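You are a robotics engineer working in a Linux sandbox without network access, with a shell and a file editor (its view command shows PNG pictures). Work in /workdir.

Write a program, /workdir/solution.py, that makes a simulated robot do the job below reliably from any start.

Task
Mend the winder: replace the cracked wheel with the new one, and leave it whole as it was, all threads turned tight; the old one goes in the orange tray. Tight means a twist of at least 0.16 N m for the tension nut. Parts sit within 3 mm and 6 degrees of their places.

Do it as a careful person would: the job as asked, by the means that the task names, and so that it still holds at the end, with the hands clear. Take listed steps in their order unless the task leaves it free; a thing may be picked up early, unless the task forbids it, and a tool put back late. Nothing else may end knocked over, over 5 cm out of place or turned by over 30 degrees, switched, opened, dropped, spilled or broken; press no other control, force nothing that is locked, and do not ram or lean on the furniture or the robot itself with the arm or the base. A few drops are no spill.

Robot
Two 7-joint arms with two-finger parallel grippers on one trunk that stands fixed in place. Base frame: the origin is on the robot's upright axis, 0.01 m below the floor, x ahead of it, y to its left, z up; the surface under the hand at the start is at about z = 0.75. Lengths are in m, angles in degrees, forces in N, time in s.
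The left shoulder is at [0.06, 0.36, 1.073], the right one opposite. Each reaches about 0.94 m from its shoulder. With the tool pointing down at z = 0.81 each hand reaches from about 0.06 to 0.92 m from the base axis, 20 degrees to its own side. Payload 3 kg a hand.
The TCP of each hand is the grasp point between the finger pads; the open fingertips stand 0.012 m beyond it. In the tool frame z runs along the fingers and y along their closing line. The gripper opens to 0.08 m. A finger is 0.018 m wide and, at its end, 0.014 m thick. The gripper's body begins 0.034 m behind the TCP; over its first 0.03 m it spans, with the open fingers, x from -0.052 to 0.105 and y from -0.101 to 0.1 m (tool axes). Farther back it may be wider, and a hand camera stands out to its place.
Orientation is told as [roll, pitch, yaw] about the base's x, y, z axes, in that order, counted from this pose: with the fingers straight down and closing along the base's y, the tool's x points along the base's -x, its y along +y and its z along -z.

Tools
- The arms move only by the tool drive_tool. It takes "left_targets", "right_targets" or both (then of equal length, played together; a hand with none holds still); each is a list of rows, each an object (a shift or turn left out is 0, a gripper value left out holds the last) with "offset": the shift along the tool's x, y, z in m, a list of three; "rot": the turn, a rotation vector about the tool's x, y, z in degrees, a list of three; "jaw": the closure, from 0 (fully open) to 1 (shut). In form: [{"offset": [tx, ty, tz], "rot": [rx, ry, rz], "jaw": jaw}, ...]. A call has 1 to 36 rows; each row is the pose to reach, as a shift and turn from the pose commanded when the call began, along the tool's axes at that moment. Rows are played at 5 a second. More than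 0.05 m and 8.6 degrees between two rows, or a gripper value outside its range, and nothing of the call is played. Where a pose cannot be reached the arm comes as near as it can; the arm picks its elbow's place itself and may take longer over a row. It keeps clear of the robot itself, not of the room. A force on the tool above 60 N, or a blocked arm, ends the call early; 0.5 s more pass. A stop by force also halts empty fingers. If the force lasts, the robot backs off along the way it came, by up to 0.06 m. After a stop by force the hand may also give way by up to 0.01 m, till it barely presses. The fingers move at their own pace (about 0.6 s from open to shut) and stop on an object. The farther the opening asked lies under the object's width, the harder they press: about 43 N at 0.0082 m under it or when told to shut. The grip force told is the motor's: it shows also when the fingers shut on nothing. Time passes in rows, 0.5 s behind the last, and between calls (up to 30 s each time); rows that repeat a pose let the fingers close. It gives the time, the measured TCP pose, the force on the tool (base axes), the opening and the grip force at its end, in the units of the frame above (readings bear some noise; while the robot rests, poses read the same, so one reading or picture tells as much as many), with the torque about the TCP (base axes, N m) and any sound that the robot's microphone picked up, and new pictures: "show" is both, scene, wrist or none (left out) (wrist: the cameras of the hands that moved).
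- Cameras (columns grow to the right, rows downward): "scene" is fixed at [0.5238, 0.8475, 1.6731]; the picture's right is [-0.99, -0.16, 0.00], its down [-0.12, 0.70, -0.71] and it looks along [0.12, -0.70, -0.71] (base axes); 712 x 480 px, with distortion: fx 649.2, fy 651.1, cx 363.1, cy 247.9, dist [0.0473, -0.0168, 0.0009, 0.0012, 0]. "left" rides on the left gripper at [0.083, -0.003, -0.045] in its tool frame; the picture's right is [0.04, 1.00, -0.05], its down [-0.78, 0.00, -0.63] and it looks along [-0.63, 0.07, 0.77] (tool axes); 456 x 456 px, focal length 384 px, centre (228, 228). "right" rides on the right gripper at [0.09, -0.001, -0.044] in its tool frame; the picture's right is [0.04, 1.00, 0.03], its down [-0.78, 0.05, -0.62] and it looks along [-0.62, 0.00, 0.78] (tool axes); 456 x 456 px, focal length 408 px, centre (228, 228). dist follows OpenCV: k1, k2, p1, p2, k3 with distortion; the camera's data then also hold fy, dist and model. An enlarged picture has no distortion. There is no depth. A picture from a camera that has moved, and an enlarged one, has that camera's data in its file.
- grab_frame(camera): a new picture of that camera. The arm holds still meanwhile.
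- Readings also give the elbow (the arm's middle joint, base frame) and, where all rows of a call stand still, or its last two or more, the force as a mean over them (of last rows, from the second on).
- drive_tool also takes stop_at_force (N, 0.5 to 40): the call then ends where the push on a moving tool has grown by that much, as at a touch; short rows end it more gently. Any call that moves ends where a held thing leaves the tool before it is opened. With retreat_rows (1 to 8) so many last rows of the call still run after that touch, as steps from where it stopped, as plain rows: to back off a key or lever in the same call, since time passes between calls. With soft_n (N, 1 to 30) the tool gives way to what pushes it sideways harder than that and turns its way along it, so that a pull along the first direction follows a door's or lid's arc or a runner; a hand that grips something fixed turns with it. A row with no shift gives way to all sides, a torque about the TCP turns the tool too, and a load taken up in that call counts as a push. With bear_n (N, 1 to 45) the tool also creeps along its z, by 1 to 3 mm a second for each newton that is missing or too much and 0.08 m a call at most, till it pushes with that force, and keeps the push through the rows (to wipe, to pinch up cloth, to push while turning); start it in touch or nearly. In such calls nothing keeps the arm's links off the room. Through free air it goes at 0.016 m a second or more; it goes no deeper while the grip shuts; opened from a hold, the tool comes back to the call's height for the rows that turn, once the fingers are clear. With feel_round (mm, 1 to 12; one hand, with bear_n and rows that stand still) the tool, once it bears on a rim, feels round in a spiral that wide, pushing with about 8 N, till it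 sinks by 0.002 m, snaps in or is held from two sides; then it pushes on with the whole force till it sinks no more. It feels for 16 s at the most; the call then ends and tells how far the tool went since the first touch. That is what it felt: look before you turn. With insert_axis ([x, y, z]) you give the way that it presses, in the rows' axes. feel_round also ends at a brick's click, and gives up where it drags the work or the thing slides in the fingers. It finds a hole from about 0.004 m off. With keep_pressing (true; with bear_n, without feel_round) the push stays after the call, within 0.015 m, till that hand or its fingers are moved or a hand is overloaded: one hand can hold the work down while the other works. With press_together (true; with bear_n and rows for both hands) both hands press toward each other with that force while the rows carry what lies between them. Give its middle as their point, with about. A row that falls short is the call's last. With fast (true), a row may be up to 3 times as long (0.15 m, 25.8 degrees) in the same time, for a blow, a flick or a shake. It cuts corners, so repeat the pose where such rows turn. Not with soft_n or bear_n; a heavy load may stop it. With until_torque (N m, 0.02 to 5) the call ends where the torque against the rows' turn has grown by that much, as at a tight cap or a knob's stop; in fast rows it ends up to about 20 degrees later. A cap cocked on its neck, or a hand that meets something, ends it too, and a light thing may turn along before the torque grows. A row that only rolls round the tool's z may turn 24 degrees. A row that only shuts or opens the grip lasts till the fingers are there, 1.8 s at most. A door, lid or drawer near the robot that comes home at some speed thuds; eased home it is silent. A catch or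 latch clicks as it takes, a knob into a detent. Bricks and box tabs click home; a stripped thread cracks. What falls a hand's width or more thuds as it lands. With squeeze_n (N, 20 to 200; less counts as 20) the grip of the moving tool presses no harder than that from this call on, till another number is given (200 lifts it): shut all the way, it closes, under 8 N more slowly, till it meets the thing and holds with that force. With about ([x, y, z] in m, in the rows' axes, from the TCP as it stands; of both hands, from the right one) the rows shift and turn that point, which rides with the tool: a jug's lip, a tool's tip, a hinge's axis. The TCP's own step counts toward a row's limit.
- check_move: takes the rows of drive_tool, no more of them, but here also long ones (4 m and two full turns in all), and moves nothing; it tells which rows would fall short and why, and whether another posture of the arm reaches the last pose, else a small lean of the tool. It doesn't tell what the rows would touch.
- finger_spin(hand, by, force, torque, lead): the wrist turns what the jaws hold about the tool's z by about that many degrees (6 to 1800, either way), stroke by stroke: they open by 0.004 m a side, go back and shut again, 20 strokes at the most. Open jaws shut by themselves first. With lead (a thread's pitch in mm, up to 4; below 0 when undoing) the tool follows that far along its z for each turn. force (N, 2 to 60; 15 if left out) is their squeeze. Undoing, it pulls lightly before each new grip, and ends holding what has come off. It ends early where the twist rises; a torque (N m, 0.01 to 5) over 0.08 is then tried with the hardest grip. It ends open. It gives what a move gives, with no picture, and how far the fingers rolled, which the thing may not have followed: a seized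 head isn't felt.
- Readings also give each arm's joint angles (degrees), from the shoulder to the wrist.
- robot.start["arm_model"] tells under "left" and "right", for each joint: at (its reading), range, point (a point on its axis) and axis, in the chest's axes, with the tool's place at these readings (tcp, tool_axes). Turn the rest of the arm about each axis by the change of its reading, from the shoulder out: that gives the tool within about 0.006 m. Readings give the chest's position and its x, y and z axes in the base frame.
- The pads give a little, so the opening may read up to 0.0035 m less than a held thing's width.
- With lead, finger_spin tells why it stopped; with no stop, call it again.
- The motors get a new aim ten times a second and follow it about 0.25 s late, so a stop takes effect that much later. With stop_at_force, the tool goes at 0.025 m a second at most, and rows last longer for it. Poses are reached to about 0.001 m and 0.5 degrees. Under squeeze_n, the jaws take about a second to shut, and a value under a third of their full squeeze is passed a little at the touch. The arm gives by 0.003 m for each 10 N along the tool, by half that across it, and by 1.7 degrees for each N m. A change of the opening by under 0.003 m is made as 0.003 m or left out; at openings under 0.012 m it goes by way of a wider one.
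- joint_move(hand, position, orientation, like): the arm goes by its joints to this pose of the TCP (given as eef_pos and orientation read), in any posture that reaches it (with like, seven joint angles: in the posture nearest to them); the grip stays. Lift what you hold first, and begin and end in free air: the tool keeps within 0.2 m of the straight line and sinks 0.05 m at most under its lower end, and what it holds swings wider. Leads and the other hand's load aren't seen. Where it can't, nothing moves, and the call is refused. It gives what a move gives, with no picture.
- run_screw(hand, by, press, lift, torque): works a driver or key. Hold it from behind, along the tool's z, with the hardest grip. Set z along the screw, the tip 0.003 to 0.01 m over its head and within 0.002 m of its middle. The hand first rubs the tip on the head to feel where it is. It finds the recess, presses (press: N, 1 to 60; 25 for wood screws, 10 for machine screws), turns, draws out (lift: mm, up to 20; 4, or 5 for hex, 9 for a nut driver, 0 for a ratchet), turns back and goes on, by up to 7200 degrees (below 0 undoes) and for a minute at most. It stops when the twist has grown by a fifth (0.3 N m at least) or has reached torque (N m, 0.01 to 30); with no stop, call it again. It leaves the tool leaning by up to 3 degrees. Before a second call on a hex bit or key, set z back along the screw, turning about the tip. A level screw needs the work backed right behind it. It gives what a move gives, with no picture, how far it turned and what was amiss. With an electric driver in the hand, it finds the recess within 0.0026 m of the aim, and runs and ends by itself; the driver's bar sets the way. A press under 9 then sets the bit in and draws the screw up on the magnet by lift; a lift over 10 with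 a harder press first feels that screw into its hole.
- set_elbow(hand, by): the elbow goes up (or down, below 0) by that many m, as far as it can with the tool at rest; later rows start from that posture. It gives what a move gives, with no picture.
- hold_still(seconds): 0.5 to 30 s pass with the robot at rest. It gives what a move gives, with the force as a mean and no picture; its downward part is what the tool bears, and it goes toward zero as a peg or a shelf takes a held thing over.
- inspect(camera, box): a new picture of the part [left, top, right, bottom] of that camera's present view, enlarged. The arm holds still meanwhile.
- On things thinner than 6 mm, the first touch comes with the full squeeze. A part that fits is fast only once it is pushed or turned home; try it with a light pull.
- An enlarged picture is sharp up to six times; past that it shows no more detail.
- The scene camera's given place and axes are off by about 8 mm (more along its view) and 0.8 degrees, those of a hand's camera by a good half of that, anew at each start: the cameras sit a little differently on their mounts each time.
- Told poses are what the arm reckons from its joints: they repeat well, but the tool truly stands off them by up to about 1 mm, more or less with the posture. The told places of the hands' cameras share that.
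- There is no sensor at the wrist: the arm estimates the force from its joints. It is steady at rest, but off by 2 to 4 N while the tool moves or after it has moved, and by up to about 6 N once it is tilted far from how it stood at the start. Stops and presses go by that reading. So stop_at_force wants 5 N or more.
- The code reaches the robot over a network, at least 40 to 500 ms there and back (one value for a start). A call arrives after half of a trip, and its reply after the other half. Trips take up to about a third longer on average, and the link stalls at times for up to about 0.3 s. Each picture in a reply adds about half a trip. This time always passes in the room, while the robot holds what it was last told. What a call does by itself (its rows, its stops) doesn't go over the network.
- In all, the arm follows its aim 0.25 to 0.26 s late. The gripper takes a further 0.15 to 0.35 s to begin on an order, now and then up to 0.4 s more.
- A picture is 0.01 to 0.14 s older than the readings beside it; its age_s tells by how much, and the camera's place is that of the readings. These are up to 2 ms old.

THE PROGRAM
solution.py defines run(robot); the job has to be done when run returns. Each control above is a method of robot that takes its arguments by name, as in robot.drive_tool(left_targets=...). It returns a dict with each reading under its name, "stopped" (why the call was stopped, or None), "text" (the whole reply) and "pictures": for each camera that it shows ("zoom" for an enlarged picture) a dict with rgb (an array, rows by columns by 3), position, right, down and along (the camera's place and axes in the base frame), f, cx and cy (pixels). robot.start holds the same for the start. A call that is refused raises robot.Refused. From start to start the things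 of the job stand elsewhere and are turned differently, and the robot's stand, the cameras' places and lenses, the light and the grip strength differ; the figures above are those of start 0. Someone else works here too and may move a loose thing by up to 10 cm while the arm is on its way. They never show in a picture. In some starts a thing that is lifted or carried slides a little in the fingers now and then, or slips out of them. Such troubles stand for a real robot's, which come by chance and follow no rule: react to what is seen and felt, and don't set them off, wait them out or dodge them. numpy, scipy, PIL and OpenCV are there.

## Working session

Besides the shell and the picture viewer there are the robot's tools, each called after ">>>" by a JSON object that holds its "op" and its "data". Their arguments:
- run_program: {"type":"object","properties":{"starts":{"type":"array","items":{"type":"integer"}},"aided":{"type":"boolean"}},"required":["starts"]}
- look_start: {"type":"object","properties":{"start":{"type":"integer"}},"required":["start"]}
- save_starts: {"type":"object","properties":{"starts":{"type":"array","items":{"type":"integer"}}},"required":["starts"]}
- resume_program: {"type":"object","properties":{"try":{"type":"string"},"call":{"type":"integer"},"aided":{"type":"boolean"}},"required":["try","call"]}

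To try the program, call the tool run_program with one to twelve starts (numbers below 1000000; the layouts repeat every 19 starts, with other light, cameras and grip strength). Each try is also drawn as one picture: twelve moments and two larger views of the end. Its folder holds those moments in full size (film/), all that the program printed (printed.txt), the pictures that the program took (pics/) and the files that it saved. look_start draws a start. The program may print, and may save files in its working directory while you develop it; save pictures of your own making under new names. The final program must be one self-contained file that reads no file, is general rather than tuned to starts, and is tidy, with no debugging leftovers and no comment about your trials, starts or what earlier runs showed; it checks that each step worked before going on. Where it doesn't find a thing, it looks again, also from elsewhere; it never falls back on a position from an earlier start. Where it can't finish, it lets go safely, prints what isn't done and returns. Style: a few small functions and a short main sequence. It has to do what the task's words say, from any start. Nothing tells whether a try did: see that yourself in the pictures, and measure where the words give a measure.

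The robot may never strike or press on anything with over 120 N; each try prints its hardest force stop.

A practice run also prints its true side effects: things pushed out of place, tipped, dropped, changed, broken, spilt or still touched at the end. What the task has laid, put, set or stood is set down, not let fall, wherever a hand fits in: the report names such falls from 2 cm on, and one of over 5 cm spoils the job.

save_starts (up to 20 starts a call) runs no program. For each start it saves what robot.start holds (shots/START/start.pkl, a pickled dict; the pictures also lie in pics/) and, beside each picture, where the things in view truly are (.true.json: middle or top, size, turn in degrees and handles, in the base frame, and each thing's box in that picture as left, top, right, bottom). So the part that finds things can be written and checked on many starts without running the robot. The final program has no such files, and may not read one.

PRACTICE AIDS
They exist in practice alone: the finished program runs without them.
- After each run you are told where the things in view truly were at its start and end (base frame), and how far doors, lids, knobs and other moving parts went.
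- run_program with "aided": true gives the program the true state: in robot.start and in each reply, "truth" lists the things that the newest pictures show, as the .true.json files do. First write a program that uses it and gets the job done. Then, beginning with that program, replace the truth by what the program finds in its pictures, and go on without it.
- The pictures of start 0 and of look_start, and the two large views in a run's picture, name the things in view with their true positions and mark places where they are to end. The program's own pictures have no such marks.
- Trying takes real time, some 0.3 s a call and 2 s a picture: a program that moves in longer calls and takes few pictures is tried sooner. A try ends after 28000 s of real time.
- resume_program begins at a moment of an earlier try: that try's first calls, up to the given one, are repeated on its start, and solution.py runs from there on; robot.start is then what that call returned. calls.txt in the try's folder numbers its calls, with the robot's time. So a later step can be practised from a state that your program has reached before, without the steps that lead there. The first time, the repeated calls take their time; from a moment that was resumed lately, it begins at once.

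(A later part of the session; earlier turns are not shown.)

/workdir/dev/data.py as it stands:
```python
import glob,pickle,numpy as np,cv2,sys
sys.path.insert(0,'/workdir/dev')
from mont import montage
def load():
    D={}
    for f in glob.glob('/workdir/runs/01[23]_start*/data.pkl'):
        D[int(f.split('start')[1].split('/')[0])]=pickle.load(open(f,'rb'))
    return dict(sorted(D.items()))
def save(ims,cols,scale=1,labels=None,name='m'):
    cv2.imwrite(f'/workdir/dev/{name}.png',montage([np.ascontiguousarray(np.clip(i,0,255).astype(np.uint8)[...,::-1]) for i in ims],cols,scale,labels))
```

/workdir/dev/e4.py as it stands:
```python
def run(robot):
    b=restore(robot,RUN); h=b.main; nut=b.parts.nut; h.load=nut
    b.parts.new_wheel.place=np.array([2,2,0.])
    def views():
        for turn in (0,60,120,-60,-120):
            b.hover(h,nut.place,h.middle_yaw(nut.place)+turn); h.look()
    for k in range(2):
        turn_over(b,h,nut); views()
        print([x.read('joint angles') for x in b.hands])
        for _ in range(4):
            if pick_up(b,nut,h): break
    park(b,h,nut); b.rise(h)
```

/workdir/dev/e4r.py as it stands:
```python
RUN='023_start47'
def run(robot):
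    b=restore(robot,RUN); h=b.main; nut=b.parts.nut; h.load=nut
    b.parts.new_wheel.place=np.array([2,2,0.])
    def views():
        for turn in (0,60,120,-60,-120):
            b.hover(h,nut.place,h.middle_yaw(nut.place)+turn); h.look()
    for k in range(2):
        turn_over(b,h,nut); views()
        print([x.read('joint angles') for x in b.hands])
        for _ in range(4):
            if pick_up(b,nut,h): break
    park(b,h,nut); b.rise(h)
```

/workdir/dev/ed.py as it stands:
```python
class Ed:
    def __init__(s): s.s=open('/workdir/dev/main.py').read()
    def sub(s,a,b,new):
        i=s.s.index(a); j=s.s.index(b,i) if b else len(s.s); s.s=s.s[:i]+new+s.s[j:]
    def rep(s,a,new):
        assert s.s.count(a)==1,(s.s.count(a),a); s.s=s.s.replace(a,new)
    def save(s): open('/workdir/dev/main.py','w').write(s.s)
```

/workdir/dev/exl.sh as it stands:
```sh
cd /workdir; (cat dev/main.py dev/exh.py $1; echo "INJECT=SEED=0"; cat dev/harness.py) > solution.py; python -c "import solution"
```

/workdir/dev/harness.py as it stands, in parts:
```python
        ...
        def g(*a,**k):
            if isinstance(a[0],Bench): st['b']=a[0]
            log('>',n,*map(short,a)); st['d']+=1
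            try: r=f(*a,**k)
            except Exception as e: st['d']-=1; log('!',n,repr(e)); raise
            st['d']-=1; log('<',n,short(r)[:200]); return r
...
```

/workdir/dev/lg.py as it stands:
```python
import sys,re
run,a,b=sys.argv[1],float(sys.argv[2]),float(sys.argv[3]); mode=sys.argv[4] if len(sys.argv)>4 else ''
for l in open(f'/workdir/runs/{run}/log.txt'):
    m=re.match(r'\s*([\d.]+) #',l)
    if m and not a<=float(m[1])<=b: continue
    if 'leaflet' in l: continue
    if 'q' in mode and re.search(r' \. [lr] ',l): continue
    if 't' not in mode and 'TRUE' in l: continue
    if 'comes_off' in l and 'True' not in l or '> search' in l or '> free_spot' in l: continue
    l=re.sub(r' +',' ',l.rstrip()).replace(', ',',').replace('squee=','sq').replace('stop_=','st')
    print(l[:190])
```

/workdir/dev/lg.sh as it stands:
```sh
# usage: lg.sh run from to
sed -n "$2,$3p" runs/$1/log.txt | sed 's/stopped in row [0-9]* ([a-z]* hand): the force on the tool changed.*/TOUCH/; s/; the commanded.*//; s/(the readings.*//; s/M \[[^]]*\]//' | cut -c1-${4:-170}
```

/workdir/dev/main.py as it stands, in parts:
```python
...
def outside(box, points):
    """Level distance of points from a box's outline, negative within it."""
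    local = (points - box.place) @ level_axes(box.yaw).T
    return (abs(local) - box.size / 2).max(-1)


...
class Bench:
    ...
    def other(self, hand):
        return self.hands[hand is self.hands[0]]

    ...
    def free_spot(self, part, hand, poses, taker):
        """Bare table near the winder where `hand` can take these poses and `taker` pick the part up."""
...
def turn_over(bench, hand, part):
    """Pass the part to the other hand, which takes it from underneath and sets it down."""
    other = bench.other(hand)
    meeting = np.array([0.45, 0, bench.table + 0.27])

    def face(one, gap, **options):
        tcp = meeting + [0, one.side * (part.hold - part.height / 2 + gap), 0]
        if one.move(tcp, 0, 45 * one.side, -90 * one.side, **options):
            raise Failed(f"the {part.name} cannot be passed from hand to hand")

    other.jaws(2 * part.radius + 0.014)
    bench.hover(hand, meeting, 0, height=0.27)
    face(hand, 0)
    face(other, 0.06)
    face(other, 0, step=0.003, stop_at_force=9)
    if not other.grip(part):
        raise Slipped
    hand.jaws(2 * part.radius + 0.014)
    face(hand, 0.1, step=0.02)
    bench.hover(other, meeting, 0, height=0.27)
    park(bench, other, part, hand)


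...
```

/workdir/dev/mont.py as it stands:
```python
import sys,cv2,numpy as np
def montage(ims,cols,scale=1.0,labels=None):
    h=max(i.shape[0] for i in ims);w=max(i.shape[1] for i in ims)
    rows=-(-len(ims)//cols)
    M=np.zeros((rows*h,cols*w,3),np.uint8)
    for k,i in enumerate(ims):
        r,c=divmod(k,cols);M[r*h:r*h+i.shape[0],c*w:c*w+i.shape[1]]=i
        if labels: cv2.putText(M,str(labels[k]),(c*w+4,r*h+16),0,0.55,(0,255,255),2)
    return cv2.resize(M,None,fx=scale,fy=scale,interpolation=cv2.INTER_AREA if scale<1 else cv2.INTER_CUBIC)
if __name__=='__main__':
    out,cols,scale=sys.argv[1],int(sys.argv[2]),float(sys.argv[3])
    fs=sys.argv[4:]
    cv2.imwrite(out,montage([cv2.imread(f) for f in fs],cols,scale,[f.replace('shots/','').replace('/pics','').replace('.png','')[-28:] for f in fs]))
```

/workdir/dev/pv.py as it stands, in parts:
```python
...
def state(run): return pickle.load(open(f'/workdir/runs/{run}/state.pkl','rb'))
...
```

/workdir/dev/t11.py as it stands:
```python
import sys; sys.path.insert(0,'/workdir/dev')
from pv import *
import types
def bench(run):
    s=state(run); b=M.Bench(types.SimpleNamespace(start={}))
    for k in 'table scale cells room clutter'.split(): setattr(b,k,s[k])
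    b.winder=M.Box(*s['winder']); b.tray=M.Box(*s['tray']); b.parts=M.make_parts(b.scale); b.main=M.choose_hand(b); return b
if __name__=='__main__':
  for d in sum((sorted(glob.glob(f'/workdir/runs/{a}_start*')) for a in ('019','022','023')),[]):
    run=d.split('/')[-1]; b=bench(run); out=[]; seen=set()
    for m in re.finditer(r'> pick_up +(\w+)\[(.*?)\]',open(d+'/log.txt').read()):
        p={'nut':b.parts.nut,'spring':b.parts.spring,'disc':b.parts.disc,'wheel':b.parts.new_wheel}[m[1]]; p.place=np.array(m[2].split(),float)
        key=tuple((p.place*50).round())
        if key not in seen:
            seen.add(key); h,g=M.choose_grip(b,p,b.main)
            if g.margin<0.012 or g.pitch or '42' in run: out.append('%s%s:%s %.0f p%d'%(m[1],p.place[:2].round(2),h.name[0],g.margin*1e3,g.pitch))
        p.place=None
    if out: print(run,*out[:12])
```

```bash
cd /workdir && python dev/lg.py 026_start47 0 290 t | grep -v "TRUE [bpcno]" | head -60
```

```text
 0.0 #0 > choose_hand
 0.0 #0 < choose_hand right
229.4 #1 . l 1 sq30 0.3846 0.4790 h0.3812 [-0.1,-0.1,0.0] F [0.2,-0.1,-2.0] Mz -0.17 w 0.0411 0.1
229.4 #1 TRUE tension spring [0.603,0.007,0.817] -88.0 0 [0.809,0.826]
229.4 #1 TRUE tension nut [0.603,0.007,0.877] -142.0 0 [0.87,0.885]
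235.9 #2 . r 28 0.4496 -0.0003 h0.2702 [0.4,-0.1,0.4] F [0.4,1.7,0.4] Mz 0.11 w 0.0269 29.0
235.9 #2 TRUE tension nut [0.45,0.0,1.003] 4.0 0 [0.996,1.011]
239.6 #3 . r 14 0.4501 -0.0065 h0.2699 [89.7,-44.7,-0.1] F [-2.3,1.8,-2.5] Mz -0.25 w 0.0269 29.0
239.6 #3 TRUE tension nut [0.45,-0.001,1.008] 0.0 90 [0.988,1.027]
243.3 #4 . l 14 0.4493 0.0666 h0.2698 [-90.0,45.0,0.0] F [1.3,-2.5,-2.9] Mz -0.29 w 0.0411 0.0
243.3 #4 TRUE tension nut [0.45,-0.002,1.008] 0.0 90 [0.988,1.027]
248.6 #5 . l 22 st9 0.4509 0.0067 h0.2705 [-90.0,45.0,0.1] F [-0.2,-0.2,-1.6] Mz -0.13 w 0.0411 0.1
248.6 #5 TRUE tension nut [0.45,-0.002,1.007] 0.0 90 [0.988,1.027]
250.4 #6 . l 1 sq30 0.4502 0.0064 h0.2699 [-89.9,45.0,0.1] F [-0.7,0.4,-1.7] Mz -0.17 w 0.0265 29.7
250.4 #6 TRUE tension nut [0.45,-0.002,1.008] 0.0 90 [0.988,1.027]
251.9 #7 . r 1 sq30 0.4504 -0.0070 h0.2698 [90.0,-45.1,-0.4] F [-1.7,2.3,-1.2] Mz -0.17 w 0.0418 0.0
251.9 #7 TRUE tension nut [0.451,-0.002,1.008] 0.0 90 [0.988,1.027]
253.9 #8 . r 6 0.4496 -0.1064 h0.2702 [89.9,-45.1,0.0] F [-1.7,3.0,-0.9] Mz -0.17 w 0.0418 0.1
257.6 #9 . r 14 0.3870 -0.4800 h0.3837 [0.1,0.1,0.2] F [0.2,1.6,0.8] Mz 0.08 w 0.0418 0.1
261.3 #10 . l 14 0.4502 0.0001 h0.2696 [-0.1,-0.1,-0.3] F [0.0,0.8,-1.9] Mz -0.12 w 0.0265 29.6
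261.3 #10 TRUE tension nut [0.451,0.0,0.999] -94.0 179 [0.992,1.007]
261.3 #10 > park left nut right
261.3 #10 < free_spot ([ 0.556 -0.206 0.7382] (0.015 -48.77 0))
261.3 #10 > set_down left nut [ 0.556 -0.206 0.7382] (0.015 -48.77 0)
263.9 #11 . l 8 0.5562 -0.2054 h0.1446 [0.1,0.1,-48.5] F [0.6,0.9,-0.8] Mz -0.02 w 0.0265 29.4
263.9 #11 TRUE tension nut [0.557,-0.205,0.874] -142.0 179 [0.867,0.882]
266.2 #12 . l 7 0.5565 -0.2065 h0.0445 [-0.4,0.1,-49.0] F [1.9,0.7,-0.7] Mz -0.1 w 0.0265 29.7
266.2 #12 TRUE tension nut [0.557,-0.207,0.774] -143.0 179 [0.767,0.782]
270.8 #13 . l 22 st6 0.5559 -0.2061 h0.0157 [-0.1,0.0,-48.9] F [1.5,0.3,-0.4] Mz -0.11 w 0.0265 29.2 TOUCH
270.8 #13 TRUE tension nut [0.556,-0.206,0.745] -143.0 180 [0.738,0.753]
272.3 #14 . l 1 sq30 0.5559 -0.2062 h0.0157 [-0.1,0.0,-48.9] F [1.4,0.2,-0.6] Mz -0.11 w 0.0354 0.1
272.3 #14 < set_down True
272.3 #14 < park True
274.6 #15 . l 7 0.5554 -0.2061 h0.1449 [-0.1,0.0,-48.9] F [1.6,0.7,-2.6] Mz -0.13 w 0.0354 0.1
279.5 #16 . l 20 0.3823 0.4792 h0.3832 [0.3,-0.2,-0.1] F [0.8,-1.3,-0.8] Mz -0.16 w 0.0354 0.1
282.7 #17 . r 12 0.5560 -0.2057 h0.1450 [-0.1,-0.1,62.3] F [0.1,1.2,1.5] Mz 0.04 w 0.0418 0.0
286.0 #19 . r 9 0.5561 -0.2055 h0.1444 [0.0,0.0,122.4] F [0.3,0.9,0.2] Mz 0.1 w 0.0418 0.0
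289.2 #21 . r 9 0.5559 -0.2063 h0.1454 [-0.1,-0.1,-177.8] F [0.1,1.2,0.4] Mz 0.16 w 0.0418 0.1
```

View /workdir/runs/026_start47/film.png

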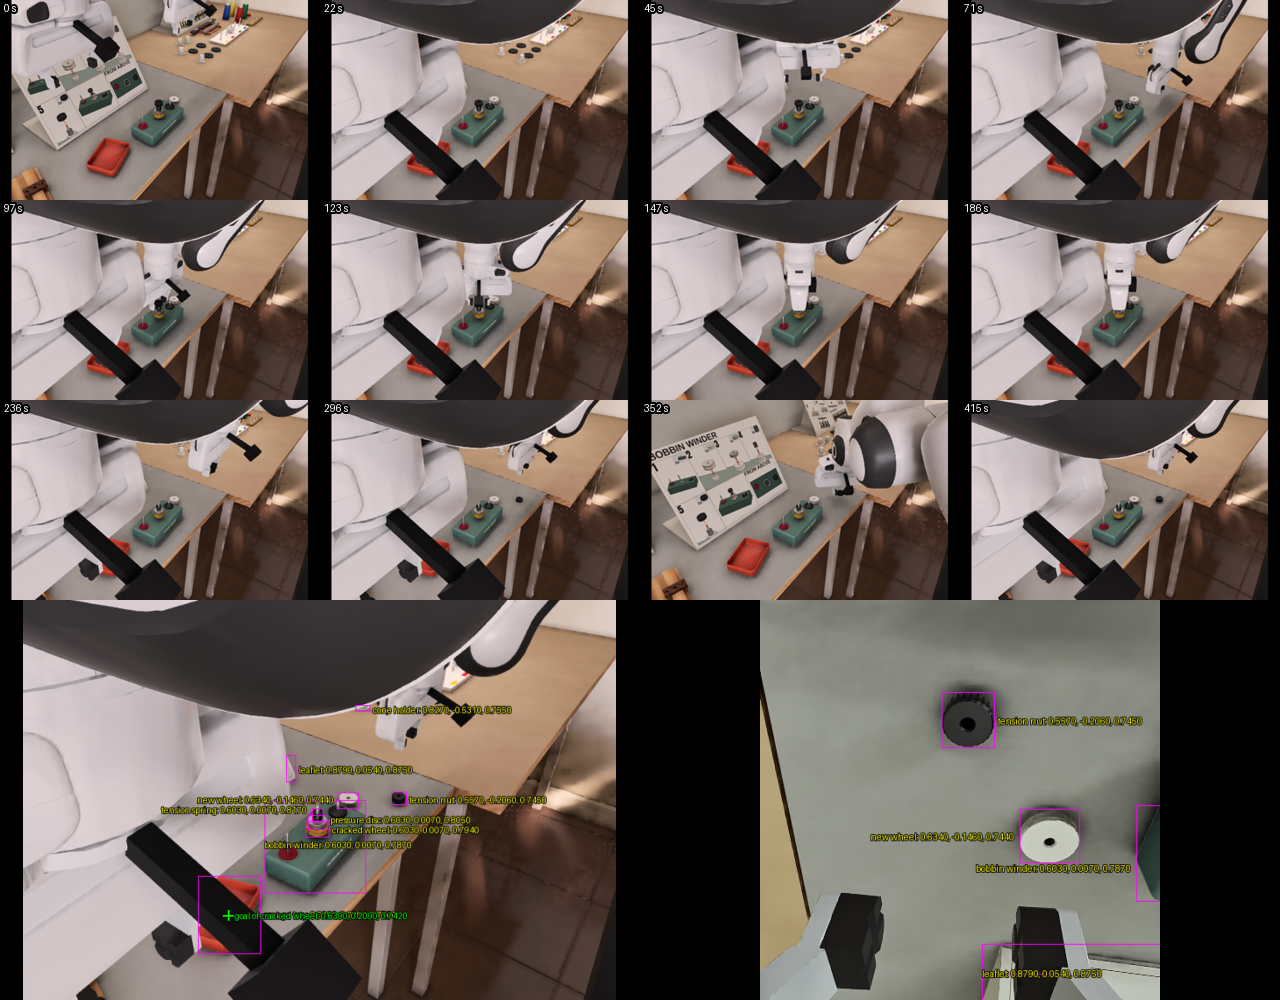

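```bash
cd /workdir && python - <<'E'
import sys; sys.path.insert(0,'dev')
from t11 import *
import json
seen={}
for d in sum((sorted(glob.glob(f'/workdir/runs/{a}_start*')) for a in ('019','022','023','025')),[]):
    run=d.split('/')[-1]; k=int(run.split('start')[1])%19
    if k in seen: continue
    b=bench(run); bare=b.cells[b.room>0.01]; mid=bare[abs(bare[:,1])<0.12]
    lf=[t for f in glob.glob(f'/workdir/shots/{k}/pics/*.true.json') for t in (lambda j:j if isinstance(j,list) else j.get('things',j))(json.load(open(f))) if t['name']=='leaflet']
    seen[k]=(run,b.winder.place[:2].round(2),b.main.name,'edge %.2f'%mid[:,0].min() if len(mid) else None,lf and (lf[0]['centre'],lf[0]['yaw'],lf[0].get('size')))
for k in sorted(seen): print(k,*seen[k])
E
```

```text
0 019_start0 [ 0.66 -0.04] right edge 0.50 []
1 019_start1 [ 0.74 -0.06] right edge 0.47 []
2 019_start2 [0.79 0.18] left edge 0.60 []
3 019_start3 [ 0.67 -0.03] right edge 0.51 []
4 023_start42 [0.62 0.01] left edge 0.44 []
5 023_start43 [0.42 0.01] left edge 0.42 ([0.842, 0.148, 0.863], -70.0, [0.412, 0.189, 0.26])
6 019_start6 [0.75 0.06] left edge 0.52 []
7 019_start7 [0.64 0.21] left edge 0.48 []
8 019_start8 [ 0.66 -0.17] right edge 0.53 []
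9 019_start9 [0.6  0.01] right edge 0.51 ([0.879, 0.054, 0.875], -93.0, [0.433, 0.199, 0.274])
10 022_start10 [ 0.77 -0.07] right edge 0.59 []
11 022_start11 [ 0.72 -0.01] right edge 0.63 []
12 022_start12 [ 0.68 -0.27] right edge 0.53 []
13 022_start13 [0.74 0.08] left edge 0.44 []
14 022_start14 [0.71 0.16] left edge 0.49 []
15 022_start15 [0.7  0.01] right edge 0.55 []
16 022_start16 [ 0.55 -0.  ] right edge 0.45 ([0.883, -0.021, 0.86], -92.0, [0.4, 0.183, 0.253])
17 025_start55 [ 0.77 -0.04] right edge 0.64 []
18 022_start18 [ 0.55 -0.11] right edge 0.40 []
```

```bash
cd /workdir && grep -l leaflet runs/*/*.txt runs/*/*.json 2>/dev/null | head -3; ls runs/022_start10 | head -20; python - <<'E'
import sys; sys.path.insert(0,'dev')
from t11 import *
from data import save
import cv2
ims=[];lab=[];seen=set()
for d in sum((sorted(glob.glob(f'/workdir/runs/{a}_start*')) for a in ('019','022','023','025')),[]):
    run=d.split('/')[-1]; k=int(run.split('start')[1])%19
    if k in seen: continue
    seen.add(k); b=bench(run); im=np.dstack([(b.room>0.005)*160.]*3)
    for p in b.clutter: im[int((p[0]-.3)/.008+.5),int((p[1]+.75)/.008+.5)]=(80+1200*(p[2]-b.table),0,0)
    im[M.outside(b.winder,b.cells)<0]=(0,200,0); im[M.outside(b.tray,b.cells)<0]=(255,150,0)
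    x=np.clip(b.winder.place[0]-0.05,0.45,1); im[(abs(b.cells[...,0]-x)<.005)&(abs(b.cells[...,1])<.25)]=(0,100,255)
    ims.append(im[::-1,::-1][:,20:-20]); lab.append(str(k))
save(ims,5,1.7,lab)
E
```

```text
runs/009_start5/printed.txt
runs/010_start12/log.txt
runs/010_start16/log.txt
calls.txt
film
film.png
log.txt
pics
printed.txt
solution.py
state.pkl
```

View /workdir/dev/m.png

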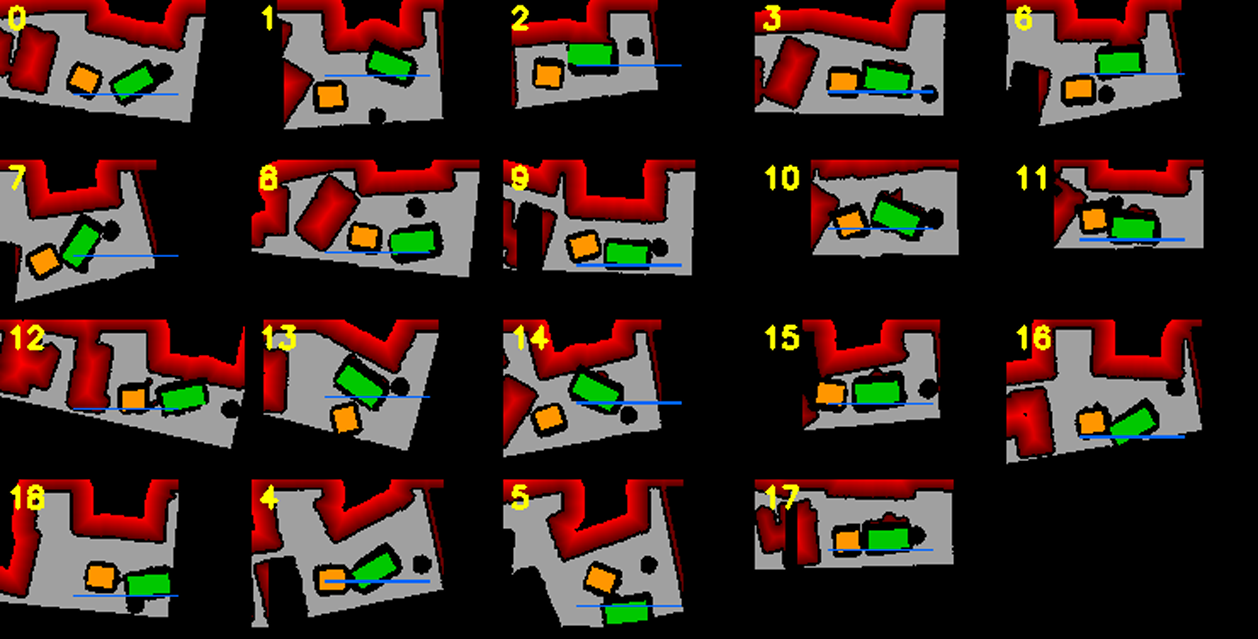

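```bash
cd /workdir && python - <<'E'
import sys; sys.path.insert(0,'dev')
from ed import Ed
e=Ed()
e.rep("meeting = np.array([0.45, 0, bench.table + 0.27])","meeting = np.array([max(bench.winder.place[0] - 0.05, 0.45), 0, bench.table + 0.27])")
e.save()
from t11 import *
seen=set()
for d in sum((sorted(glob.glob(f'/workdir/runs/{a}_start*')) for a in ('019','022','023','025')),[]):
    run=d.split('/')[-1]; k=int(run.split('start')[1])%19
    if k in seen: continue
    seen.add(k); b=bench(run)
    try: s,g=b.free_spot(b.parts.nut,b.other(b.main),[(0,0)],b.main); print(k,s[:2].round(2),round(g.margin,3),end='; ')
    except M.Failed as x: print(k,x)
E
for r in 025_start55 019_start2 025_start57 022_start15; do grep -m1 "> park" runs/$r/log.txt; done; (echo "RUN='019_start2'"; cat dev/e4.py) > dev/e4r.py; sh dev/exl.sh dev/e4r.py
```

```text
0 [ 0.55 -0.1 ] 0.015; 1 [ 0.62 -0.02] 0.015; 2 [0.65 0.14] 0.015; 3 [0.56 0.04] 0.015; 6 [0.64 0.03] 0.015; 7 [0.6 0.1] 0.015; 8 [ 0.55 -0.24] 0.015; 9 [ 0.56 -0.2 ] 0.015; 10 [ 0.66 -0.03] 0.015; 11 [0.65 0.14] 0.012; 12 [ 0.55 -0.24] 0.015; 13 [ 0.64 -0.08] 0.015; 14 [0.58 0.19] 0.015; 15 [ 0.63 -0.16] 0.015; 16 [0.65 0.06] 0.015; 18 [0.68 0.01] 0.015; 4 [ 0.54 -0.09] 0.015; 5 [ 0.56 -0.02] 0.015; 17 [0.66 0.1 ] 0.015; 204.3 #122   > park  right nut
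185.6 #113   > park  left nut
211.3 #110   > park  right nut
178.5 #114   > park  right nut
```

>>> {"op": "resume_program", "data": {"try": "019_start2", "call": 113, "aided": true}}

```text
start 2: the program crashed; ended at 1294 s after 1025 calls; force stops 0; side effects: winder nut is still touched; picture: runs/027_start2/film.png
truly, at the start (base frame, m): bobbin winder middle [0.763, 0.165, 0.801], turned -86.0 degrees; new wheel middle [0.812, -0.033, 0.754], turned -18.0 degrees; pressure disc middle [0.763, 0.165, 0.819], turned -86.0 degrees; tension spring middle [0.763, 0.165, 0.833], turned -86.0 degrees; tension nut middle [0.763, 0.165, 0.851], turned -86.0 degrees; cracked wheel middle [0.763, 0.165, 0.808], turned -86.0 degrees; orange tray top [0.687, 0.377, 0.751], turned -96.0 degrees; binding nut middle [0.613, 0.566, 0.771], turned -88.0 degrees; orange tray middle [0.687, 0.377, 0.76], turned -96.0 degrees
truly, at the end (base frame, m): bobbin winder middle [0.763, 0.166, 0.801], turned -84.0 degrees; new wheel middle [0.812, -0.033, 0.754], turned -18.0 degrees; pressure disc middle [0.763, 0.166, 0.819], turned -84.0 degrees; tension spring middle [0.763, 0.166, 0.833], turned -84.0 degrees; tension nut middle [0.618, 0.069, 0.761], turned 155.0 degrees; cracked wheel middle [0.763, 0.166, 0.808], turned -84.0 degrees; orange tray top [0.687, 0.377, 0.751], turned -96.0 degrees; orange tray middle [0.687, 0.377, 0.76], turned -96.0 degrees; leaflet middle [0.951, 0.324, 0.884], turned -84.0 degrees; cone holder middle [0.868, -0.266, 0.764], turned -39.0 degrees
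 stop_at_force=force)
           ~~~~~~~~~^^^^^^^^^^^^^^^^^^^^^^^^^^^^^^^^^^^^^^^^^^^^^^^^^^^^
  File "solution.py", line 349, in move
    return self.move(point, yaw, pitch, roll, step, **options)
           ~~~~~~~~~^^^^^^^^^^^^^^^^^^^^^^^^^^^^^^^^^^^^^^^^^^
  File "solution.py", line 349, in move
    return self.move(point, yaw, pitch, roll, step, **options)
           ~~~~~~~~~^^^^^^^^^^^^^^^^^^^^^^^^^^^^^^^^^^^^^^^^^^
  File "solution.py", line 349, in move
    return self.move(point, yaw, pitch, roll, step, **options)
           ~~~~~~~~~^^^^^^^^^^^^^^^^^^^^^^^^^^^^^^^^^^^^^^^^^^
  [Previous line repeated 975 more times]
  File "solution.py", line 346, in move
    stopped = self.drive(rows[:36], **options)
  File "solution.py", line 319, in drive
    self.reply = self.robot.drive_tool(**{f"{self.name}_targets": rows}, **options)
                 ~~~~~~~~~~~~~~~~~~~~~^^^^^^^^^^^^^^^^^^^^^^^^^^^^^^^^^^^^^^^^^^^^^
  File "solution.py", line 1084, in f
    r=getattr(robot,n)(**k); st['n']+=1; st['t']=r.get('t',st['t'])
    ~~~~~~~~~^^^^^^^^^^^^^^^^^^^^^^^^^^^^^^^^^^^^^^^^^^^^^^^^^^^^^^^^^^^^^^^^^^^^^^^^^^^^^^^^^^^^
    for chunk in iterable:
                 ^^^^^^^^
    yield from _iterencode_dict(o, _current_indent_level)
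    yield from chunks
    yield from chunks
    yield from chunks
    yield from chunks
    yield buf + _floatstr(value)
                ~~~~~~~~~^^^^^^^
RecursionError: maximum recursion depth exceeded
```

```bash
cd /workdir && python dev/lg.py 027_start2 0 245 t | grep -v "TRUE [bpcno]" | head -40; python - <<'E'
import sys; sys.path.insert(0,'dev')
from pv import *
print(state('019_start2')['winder'])
E
grep -n "search" runs/019_start2/log.txt | tail -4; grep "TRUE bobbin" runs/019_start2/log.txt | tail -5
```

```text
 0.0 #0 > choose_hand
 0.0 #0 < choose_hand left
187.8 #1 . r 1 sq30 0.3857 -0.4800 h0.3732 [0.1,0.2,0.0] F [0.1,0.2,-1.7] Mz 0.09 w 0.045 0.0
187.8 #1 TRUE tension spring [0.763,0.166,0.833] -84.0 0 [0.824,0.843]
187.8 #1 TRUE tension nut [0.763,0.166,0.887] -48.0 0 [0.879,0.895]
190.6 #2 . l 11 0.7416 0.0006 h0.2702 [-0.2,-0.1,0.2] F [-2.4,1.7,1.4] Mz -0.07 w 0.0289 30.2
190.6 #2 TRUE tension nut [0.742,0.001,1.013] -122.0 0 [1.005,1.021]
194.1 #3 . l 14 0.7420 0.0058 h0.2706 [-89.9,45.2,-0.2] F [-1.0,-2.6,-1.3] Mz -0.01 w 0.0289 30.4
194.1 #3 TRUE tension nut [0.742,0.001,1.017] -1.0 90 [1.0,1.035]
197.7 #4 . r 15 0.7412 -0.0664 h0.2693 [89.8,-44.8,0.1] F [-0.8,-1.7,-0.9] Mz 0.18 w 0.045 0.0
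202.7 #5 . r 22 st9 0.7424 -0.0060 h0.2707 [90.4,-45.1,-0.3] F [-1.8,-2.3,-2.7] Mz 0.03 w 0.045 0.1
204.7 #6 . r 1 sq30 0.7424 -0.0056 h0.2699 [90.2,-45.1,-0.1] F [1.8,-2.2,-2.1] Mz 0.1 w 0.0288 30.6
205.9 #7 . l 1 sq30 0.7416 0.0056 h0.2701 [-89.9,45.2,-0.1] F [-1.9,-0.9,0.6] Mz 0.1 w 0.0439 0.3
205.9 #7 TRUE tension nut [0.742,0.001,1.018] -1.0 90 [1.0,1.036]
207.9 #8 . l 7 0.7418 0.1056 h0.2704 [-89.9,45.2,-0.1] F [-2.9,-2.2,-1.4] Mz 0.15 w 0.0439 0.0
211.5 #9 . l 15 0.3847 0.4800 h0.3703 [-0.2,-0.4,0.2] F [-1.5,0.3,1.1] Mz -0.12 w 0.0439 0.0
214.9 #10 . r 14 0.7410 0.0002 h0.2706 [0.0,-0.2,-0.1] F [0.1,0.1,-1.2] Mz -0.09 w 0.0288 30.7
214.9 #10 TRUE tension nut [0.741,0.0,1.011] 32.0 180 [1.003,1.019]
214.9 #10 > park right nut left
214.9 #10 < free_spot ([0.652 0.138 0.747] (0.015 10.07 0))
214.9 #10 > set_down right nut [0.652 0.138 0.747] (0.015 10.07 0)
216.9 #11 . r 7 0.6517 0.1379 h0.1451 [0.2,0.0,10.3] F [0.9,-0.2,-1.3] Mz 0.0 w 0.0288 30.3
216.9 #11 TRUE tension nut [0.652,0.138,0.885] 42.0 180 [0.877,0.893]
218.9 #12 . r 7 0.6521 0.1375 h0.0437 [-0.2,0.4,9.8] F [-0.8,0.0,-1.2] Mz -0.15 w 0.0288 30.1
218.9 #12 TRUE tension nut [0.652,0.137,0.784] 42.0 180 [0.776,0.792]
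223.0 #13 . r 21 st6 0.6526 0.1382 h0.0153 [-0.2,0.0,9.9] F [0.4,0.2,0.3] Mz 0.09 w 0.0288 30.3 TOUCH
223.0 #13 TRUE tension nut [0.652,0.138,0.755] 42.0 180 [0.747,0.763]
224.5 #14 . r 1 sq30 0.6512 0.1376 h0.0151 [0.0,-0.2,9.9] F [-0.3,-0.7,-0.2] Mz 0.25 w 0.0378 0.1
224.5 #14 TRUE tension nut [0.652,0.137,0.755] 42.0 180 [0.747,0.763]
224.5 #14 < set_down True
224.5 #14 < park True
226.5 #15 . r 7 0.6522 0.1373 h0.1451 [0.0,-0.2,9.9] F [0.3,0.3,-0.4] Mz -0.08 w 0.0378 0.1
230.9 #16 . r 19 0.3856 -0.4795 h0.3729 [0.0,-0.1,0.0] F [-0.5,0.2,-2.2] Mz 0.1 w 0.0378 0.2
234.3 #17 . l 14 0.6508 0.1377 h0.1446 [-0.3,0.2,-65.7] F [-0.5,1.4,1.9] Mz -0.05 w 0.0439 0.0
236.8 #19 . l 9 0.6528 0.1380 h0.1455 [0.1,-0.4,-5.5] F [-1.8,0.7,-0.1] Mz -0.09 w 0.0439 0.1
239.4 #21 . l 9 0.6520 0.1387 h0.1454 [0.0,0.0,54.7] F [-1.2,2.7,0.8] Mz 0.07 w 0.0439 0.1
244.9 #23 . l 24 0.6521 0.1377 h0.1447 [-0.2,-0.1,-125.7] F [-0.9,1.4,-0.6] Mz 0.01 w 0.0439 0.1
Traceback (most recent call last):
 File "solution.py",line 1098,in run
 try: _run(R())
(array([0.7918115 , 0.18228711, 0.7945579 ]), np.float64(-2.829001180482976), array([0.0950035 , 0.20056295]))
7058:5782.0 #2835    > search  left winder <lambda> [0.7902 0.1815 0.7946]
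7059:5782.0 #2836    < search ([0.7917 0.1819 0.7946] -5.377 [0.0949 0.2004])
7221:5893.8 #2898     > search  left winder <lambda> [0.7917 0.1819 0.7946]
7222:5893.8 #2899     < search ([0.7918 0.1823 0.7946] -2.829 [0.095  0.2006])
6004.2 #2935      TRUE bobbin winder [0.792, 0.182, 0.801] -91.0 0 [0.747, 0.854]
6016.8 #2940      TRUE bobbin winder [0.793, 0.181, 0.801] -93.0 0 [0.747, 0.854]
6022.8 #2944      TRUE bobbin winder [0.792, 0.181, 0.801] -93.0 0 [0.747, 0.854]
6026.9 #2948       TRUE bobbin winder [0.793, 0.181, 0.801] -94.0 0 [0.747, 0.854]
6027.7 #2949       TRUE bobbin winder [0.794, 0.181, 0.801] -97.0 0 [0.747, 0.854]
```

```bash
cd /workdir && python dev/lg.py 027_start2 250 345 t | grep -v "TRUE [bpcno]" | grep -v "File\|\^\^\|^ [a-z]* [a-z]" | head -52 | tail -32
```

```text
283.0 #41 TRUE tension nut [0.743,0.0,1.016] 180.0 90 [0.997,1.035]
284.6 #42 . l 1 sq30 0.7406 0.0056 h0.2707 [-90.0,44.8,0.2] F [-0.6,-1.5,1.9] Mz -0.13 w 0.0438 0.0
284.6 #42 TRUE tension nut [0.742,0.001,1.018] 180.0 90 [0.999,1.036]
286.6 #43 . l 7 0.7433 0.1055 h0.2699 [-90.0,44.8,0.2] F [-2.1,-1.2,1.1] Mz 0.12 w 0.0438 0.0
290.2 #44 . l 15 0.3858 0.4813 h0.3735 [0.1,0.1,-0.2] F [0.4,1.0,-0.6] Mz -0.1 w 0.0438 0.2
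290.2 #44 TRUE tension nut [0.742,0.001,1.017] 180.0 90 [0.999,1.036]
293.4 #45 . r 14 0.7410 -0.0010 h0.2709 [11.9,-5.7,0.0] F [-0.8,-0.1,-1.3] Mz 0.1 w 0.0289 30.5 right hand out of reach,approached as far as the arm can: row 12 (row 12: joint 1 at its end (
293.4 #45 TRUE tension nut [0.742,0.001,1.011] -153.0 13 [0.999,1.024]
293.4 #45 > park right nut[0.6491 0.1378 0.747 ] left
293.4 #45 < free_spot ([0.652 0.154 0.747] (0.015 10.97 -5))
293.4 #45 > set_down right nut[0.6491 0.1378 0.747 ] [0.652 0.154 0.747] (0.015 10.97 -5)
294.2 #46 . r 7 0.7380 0.0046 h0.2666 [11.1,-5.8,0.5] F [-0.6,1.2,-0.3] Mz 0.2 w 0.0289 30.0 right hand out of reach,approached as far as the arm can: row 1 (row 1: joint 1 at its end (1 is 
294.2 #46 TRUE tension nut [0.739,0.006,1.007] -152.0 13 [0.995,1.019]
295.1 #47 . r 16 0.7368 0.0053 h0.2635 [11.1,-5.8,0.5] F [-0.4,0.2,-0.2] Mz 0.11 w 0.0289 30.2 right hand out of reach,approached as far as the arm can: row 1 (row 1: joint 1 at its end (1 i
295.1 #47 TRUE tension nut [0.738,0.007,1.004] -152.0 13 [0.992,1.016]
296.7 #48 . r 36 st6 0.7349 0.0076 h0.2566 [11.1,-5.8,0.0] F [0.2,0.0,-0.4] Mz 0.12 w 0.0289 30.7 right hand out of reach,approached as far as the arm can: row 5 (row 5: joint 1 at its end (
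296.7 #48 TRUE tension nut [0.736,0.009,0.997] -153.0 13 [0.985,1.01]
298.1 #49 . r 36 st6 0.7344 0.0089 h0.2518 [11.1,-5.8,0.0] F [0.4,-0.8,-0.2] Mz 0.17 w 0.0289 30.4 right hand out of reach,approached as far as the arm can: row 4 (row 4: joint 1 at its end 
298.1 #49 TRUE tension nut [0.735,0.01,0.992] -153.0 13 [0.98,1.005]
299.5 #50 . r 36 st6 0.7330 0.0111 h0.2475 [10.7,-5.9,-0.4] F [-0.4,0.3,0.2] Mz 0.16 w 0.0289 30.4 right hand out of reach,approached as far as the arm can: row 4 (row 4: joint 1 at its end 
299.5 #50 TRUE tension nut [0.734,0.012,0.988] -153.0 12 [0.976,1.0]
300.9 #51 . r 36 st6 0.7324 0.0115 h0.2420 [10.7,-5.8,-0.4] F [0.0,-0.3,-0.2] Mz 0.0 w 0.0289 29.6 right hand out of reach,approached as far as the arm can: row 4 (row 4: joint 1 at its end 
300.9 #51 TRUE tension nut [0.733,0.013,0.983] -153.0 12 [0.971,0.995]
302.3 #52 . r 36 st6 0.7312 0.0124 h0.2377 [10.4,-6.2,-1.0] F [-0.1,-0.7,-1.0] Mz 0.12 w 0.0289 30.4 right hand out of reach,approached as far as the arm can: row 4 (row 4: joint 1 at its en
302.3 #52 TRUE tension nut [0.732,0.014,0.978] -154.0 12 [0.966,0.99]
303.7 #53 . r 36 st6 0.7311 0.0125 h0.2328 [10.4,-6.2,-1.0] F [0.1,-0.1,-0.4] Mz 0.11 w 0.0289 29.8 right hand out of reach,approached as far as the arm can: row 4 (row 4: joint 1 at its end
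303.7 #53 TRUE tension nut [0.732,0.014,0.973] -154.0 12 [0.961,0.986]
305.1 #54 . r 36 st6 0.7299 0.0142 h0.2274 [10.0,-5.9,-1.4] F [-0.7,-0.3,-0.1] Mz 0.13 w 0.0289 29.7 right hand out of reach,approached as far as the arm can: row 4 (row 4: joint 1 at its en
305.1 #54 TRUE tension nut [0.731,0.015,0.968] -154.0 12 [0.956,0.98]
306.3 #55 . r 36 st6 0.7291 0.0147 h0.2246 [10.0,-5.9,-1.4] F [-1.0,-0.1,-0.4] Mz 0.03 w 0.0289 30.9 right hand out of reach,approached as far as the arm can: row 3 (row 3: joint 1 at its en
306.3 #55 TRUE tension nut [0.73,0.016,0.965] -154.0 12 [0.953,0.977]
307.5 #56 . r 36 st6 0.7290 0.0159 h0.2210 [10.0,-5.9,-1.9] F [-1.3,0.4,-0.2] Mz 0.07 w 0.0289 30.3 right hand out of reach,approached as far as the arm can: row 3 (row 3: joint 1 at its end
```

```bash
cd /workdir && grep -c "out of reach" runs/0{19,22,23,25}_*/log.txt | grep -v ":0"; grep -h "out of reach" runs/0{19,22,23,25}_*/log.txt | sed 's/.*out of reach//' | sed 's/row [0-9]*//g' | sort | uniq -c | sort -rn | head -8; grep -h -m2 "out of reach" runs/0{22,23,25}_*/log.txt | cut -c1-250 | head; cat runs/027_start2/printed.txt | head -3; sed -n 1,3p runs/027_start2/calls.txt | cut -c1-300
```

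```text
runs/019_start2/log.txt:3
runs/022_start21/log.txt:3
runs/023_start40/log.txt:3
runs/023_start42/log.txt:31
runs/025_start48/log.txt:4
     11 , approached as far as the arm can:  (: the arm is stretched; short by 0.004 m and 0.0 degrees)
      3 , approached as far as the arm can:  (: the arm is stretched; short by 0.022 m and 6.0 degrees)
      3 , approached as far as the arm can:  (: the arm is stretched; short by 0.019 m and 5.0 degrees)
      3 , approached as far as the arm can:  (: the arm is stretched; short by 0.005 m and 0.0 degrees)
      2 , approached as far as the arm can:  (: the arm is stretched; short by 0.012 m and 3.0 degrees)
      2 , approached as far as the arm can:  (: the arm is stretched; short by 0.01 m and 2.0 degrees)
      2 , approached as far as the arm can:  (: the arm is stretched; short by 0.003 m and 7.0 degrees)
      2 , approached as far as the arm can:  (: the arm is stretched; short by 0.001 m and 6.0 degrees)
365.3 #174      . l 26  0.7141 -0.0215 h0.1447 [0.2, 24.0, -89.1] F [0.6, 0.4, -0.1] Mz -0.15 w 0.0483 0.0 left hand out of reach, approached as far as the arm can: row 9 (row 9: the arm is stretched; short by 0.002 m and 9.0 degrees)
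368.6 #177      . l 19  0.7130 -0.0211 h0.1455 [0.1, 23.4, -87.3] F [0.4, 0.2, -0.3] Mz -0.02 w 0.0521 0.1 left hand out of reach, approached as far as the arm can: row 1 (row 1: the arm is stretched; short by 0.001 m and 6.0 degrees)
328.6 #172      . l 26  0.7233 0.0024 h0.1448 [0.1, 30.1, -93.0] F [-1.2, 1.4, -1.7] Mz -0.12 w 0.0483 0.0 left hand out of reach, approached as far as the arm can: row 4 (row 4: the arm is stretched; short by 0.001 m and 6.0 degrees)
331.4 #175      . l 23  0.7229 0.0022 h0.1448 [0.3, 30.2, -92.5] F [-1.4, 1.2, -2.6] Mz -0.11 w 0.0522 0.0 left hand out of reach, approached as far as the arm can: row 1 (row 1: the arm is stretched; short by 0.0 m and 7.0 degrees)
459.1 #276      . l 6  0.8741 0.0770 h0.0843 [-0.1, 31.3, -150.5] F [-1.6, 1.1, 0.2] Mz -0.23 w 0.0291 0.0 left hand out of reach, approached as far as the arm can: row 5 (row 5: the arm is stretched; short by 0.011 m and 4.0 degrees)
485.8 #296      . l 7  0.8708 0.0277 h0.0916 [0.1, 27.8, -175.0] F [-1.1, -0.4, -0.8] Mz -0.02 w 0.0291 0.0 left hand out of reach, approached as far as the arm can: row 5 (row 5: the arm is stretched; short by 0.006 m and 2.0 degrees)
782.1 #382       . r 31  0.7808 -0.1031 h0.1441 [-0.5, 34.7, -55.8] F [-0.1, -0.8, -1.7] Mz 0.15 w 0.0288 30.0 right hand out of reach, approached as far as the arm can: row 3 (row 3: the arm is stretched; short by 0.005 m and 8.0 degrees)
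783.2 #383       . r 29  0.7799 -0.1032 h0.1441 [-0.4, 34.7, -55.4] F [1.4, -0.5, -1.7] Mz 0.23 w 0.0288 30.2 right hand out of reach, approached as far as the arm can: row 1 (row 1: the arm is stretched; short by 0.005 m and 7.0 degrees)
[array([-126.5,  -32.7,  144.3,  107.9,   25.3,   47.3, -181.2]), array([ 40.1, -58.9, -45. , 144.2, -37.4,  86.1,  15.6])]
Traceback (most recent call last):
1 2.7 s drive_tool
2 3.9 s drive_tool
3 4.0 s grab_frame
```

```bash
cd /workdir && grep -l "at its end" runs/*/log.txt; python dev/lg.py 025_start48 768 800 | cut -c1-200 | head -24; python dev/lg.py 023_start40 322 350 | cut -c1-200| head -24
```

```text
runs/027_start2/log.txt
769.5 #376 . r 2 0.7900 -0.1097 h0.1449 [-0.1,-0.2,-71.3] F [0.8,-1.5,0.5] Mz 0.02 w 0.0407 0.1
771.5 #377 . r 6 0.7899 -0.1092 h0.1240 [0.5,35.2,-70.6] F [-0.4,-0.7,-1.0] Mz 0.2 w 0.0407 0.0
777.1 #379 . r 22 st6 0.7899 -0.1094 h0.0617 [-0.2,35.1,-71.0] F [0.9,0.2,-0.6] Mz 0.26 w 0.0407 0.0
778.8 #380 . r 1 sq30 0.7900 -0.1093 h0.0619 [-0.1,35.1,-71.0] F [0.8,0.2,-0.5] Mz 0.26 w 0.029 30.3
780.6 #381 . r 5 0.7900 -0.1090 h0.1448 [-0.1,35.1,-71.0] F [-0.7,0.1,-0.4] Mz 0.06 w 0.0288 30.4
780.6 #381 < pick_up right
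780.6 #381 > park right nut[ 0.7899 -0.1092 0.7869] right
780.6 #381 < free_spot ([ 0.676 -0.006 0.7391] (0.015 164.9 35))
780.6 #381 > set_down right nut[ 0.7899 -0.1092 0.7869] [ 0.676 -0.006 0.7391] (0.015 164.9 35)
782.1 #382 . r 31 0.7808 -0.1031 h0.1441 [-0.5,34.7,-55.8] F [-0.1,-0.8,-1.7] Mz 0.15 w 0.0288 30.0 right hand out of reach,approached as far as the arm can: row 3 (row 3: the arm is stretch
783.2 #383 . r 29 0.7799 -0.1032 h0.1441 [-0.4,34.7,-55.4] F [1.4,-0.5,-1.7] Mz 0.23 w 0.0288 30.2 right hand out of reach,approached as far as the arm can: row 1 (row 1: the arm is stretche
788.0 #384 . r 36 st6 0.7628 -0.0863 h0.1211 [0.0,34.6,-55.3] F [1.6,-1.6,-0.4] Mz 0.25 w 0.0288 29.7 TOUCH
788.0 #384 < set_down False
788.0 #384 < free_spot ([0.644 0.05 0.7391] (0.015 155.1 35))
788.0 #384 > set_down right nut[ 0.7899 -0.1092 0.7869] [0.644 0.05 0.7391] (0.015 155.1 35)
789.2 #385 . r 2 0.7632 -0.0869 h0.1455 [0.0,34.9,-54.9] F [0.9,-0.4,-3.0] Mz 0.26 w 0.0288 30.0
790.5 #386 . r 28 0.7560 -0.0815 h0.1444 [-0.3,34.9,-45.8] F [0.4,0.6,-1.1] Mz 0.3 w 0.0288 29.9 right hand out of reach,approached as far as the arm can: row 2 (row 2: the arm is stretched;
791.5 #387 . r 27 0.7558 -0.0815 h0.1443 [-0.1,34.9,-45.3] F [0.5,-0.7,-1.7] Mz 0.31 w 0.0288 29.1 right hand out of reach,approached as far as the arm can: row 1 (row 1: the arm is stretche
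799.5 #388 . r 36 st6 0.7201 -0.0394 h0.0992 [-0.2,34.9,-45.3] F [2.0,-1.1,-1.7] Mz 0.26 w 0.0288 30.4
323.6 #169 . l 21 st6 0.7246 0.0018 h0.0191 [0.0,35.1,-118.3] F [-0.8,0.8,-0.7] Mz 0.0 w 0.0393 25.6 TOUCH
324.9 #170 . l 1 sq30 0.7240 0.0026 h0.0191 [-0.2,34.6,-118.4] F [-0.4,0.1,-2.2] Mz 0.06 w 0.0483 0.1
324.9 #170 < set_down True
324.9 #170 < park True
324.9 #170 > pick_up wheel[0.724 0.002 0.7476] left
327.0 #171 . l 7 0.7235 0.0014 h0.1449 [-0.2,34.6,-118.3] F [0.0,1.7,-1.3] Mz -0.08 w 0.0483 0.1
328.6 #172 . l 26 0.7233 0.0024 h0.1448 [0.1,30.1,-93.0] F [-1.2,1.4,-1.7] Mz -0.12 w 0.0483 0.0 left hand out of reach,approached as far as the arm can: row 4 (row 4: the arm is stretched; 
330.0 #173 . l 1 sq30 0.7233 0.0013 h0.1451 [0.3,30.2,-93.0] F [-2.1,1.5,-2.8] Mz -0.2 w 0.0522 0.0
330.0 #174 < search ([0.7237 0.0017 0.7614] 0.02021 0.9768 light 1)
331.4 #175 . l 23 0.7229 0.0022 h0.1448 [0.3,30.2,-92.5] F [-1.4,1.2,-2.6] Mz -0.11 w 0.0522 0.0 left hand out of reach,approached as far as the arm can: row 1 (row 1: the arm is stretched; 
332.4 #176 . l 23 0.7221 0.0035 h0.1449 [0.4,30.0,-91.4] F [-1.5,0.8,-2.4] Mz 0.01 w 0.0522 0.1 left hand out of reach,approached as far as the arm can: row 1 (row 1: the arm is stretched; s
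340.6 #178 . l 36 st6 0.7229 0.0017 h0.0377 [-0.2,4.1,-91.5] F [0.3,1.0,-1.8] Mz -0.1 w 0.0522 0.0
342.9 #179 . l 8 st6 0.7238 0.0019 h0.0190 [0.1,0.1,-91.6] F [1.2,0.9,-1.2] Mz 0.08 w 0.0522 0.0
344.6 #180 . l 1 sq30 0.7237 0.0018 h0.0190 [0.1,0.1,-91.6] F [1.0,0.8,-1.3] Mz 0.09 w 0.0396 24.6
346.7 #181 . l 7 0.7238 0.0020 h0.1448 [0.1,0.1,-91.6] F [0.1,3.6,-1.5] Mz -0.05 w 0.0396 24.9
346.7 #181 < pick_up left
346.7 #181 > slide_down left wheel[0.7237 0.0017 0.7476]
```

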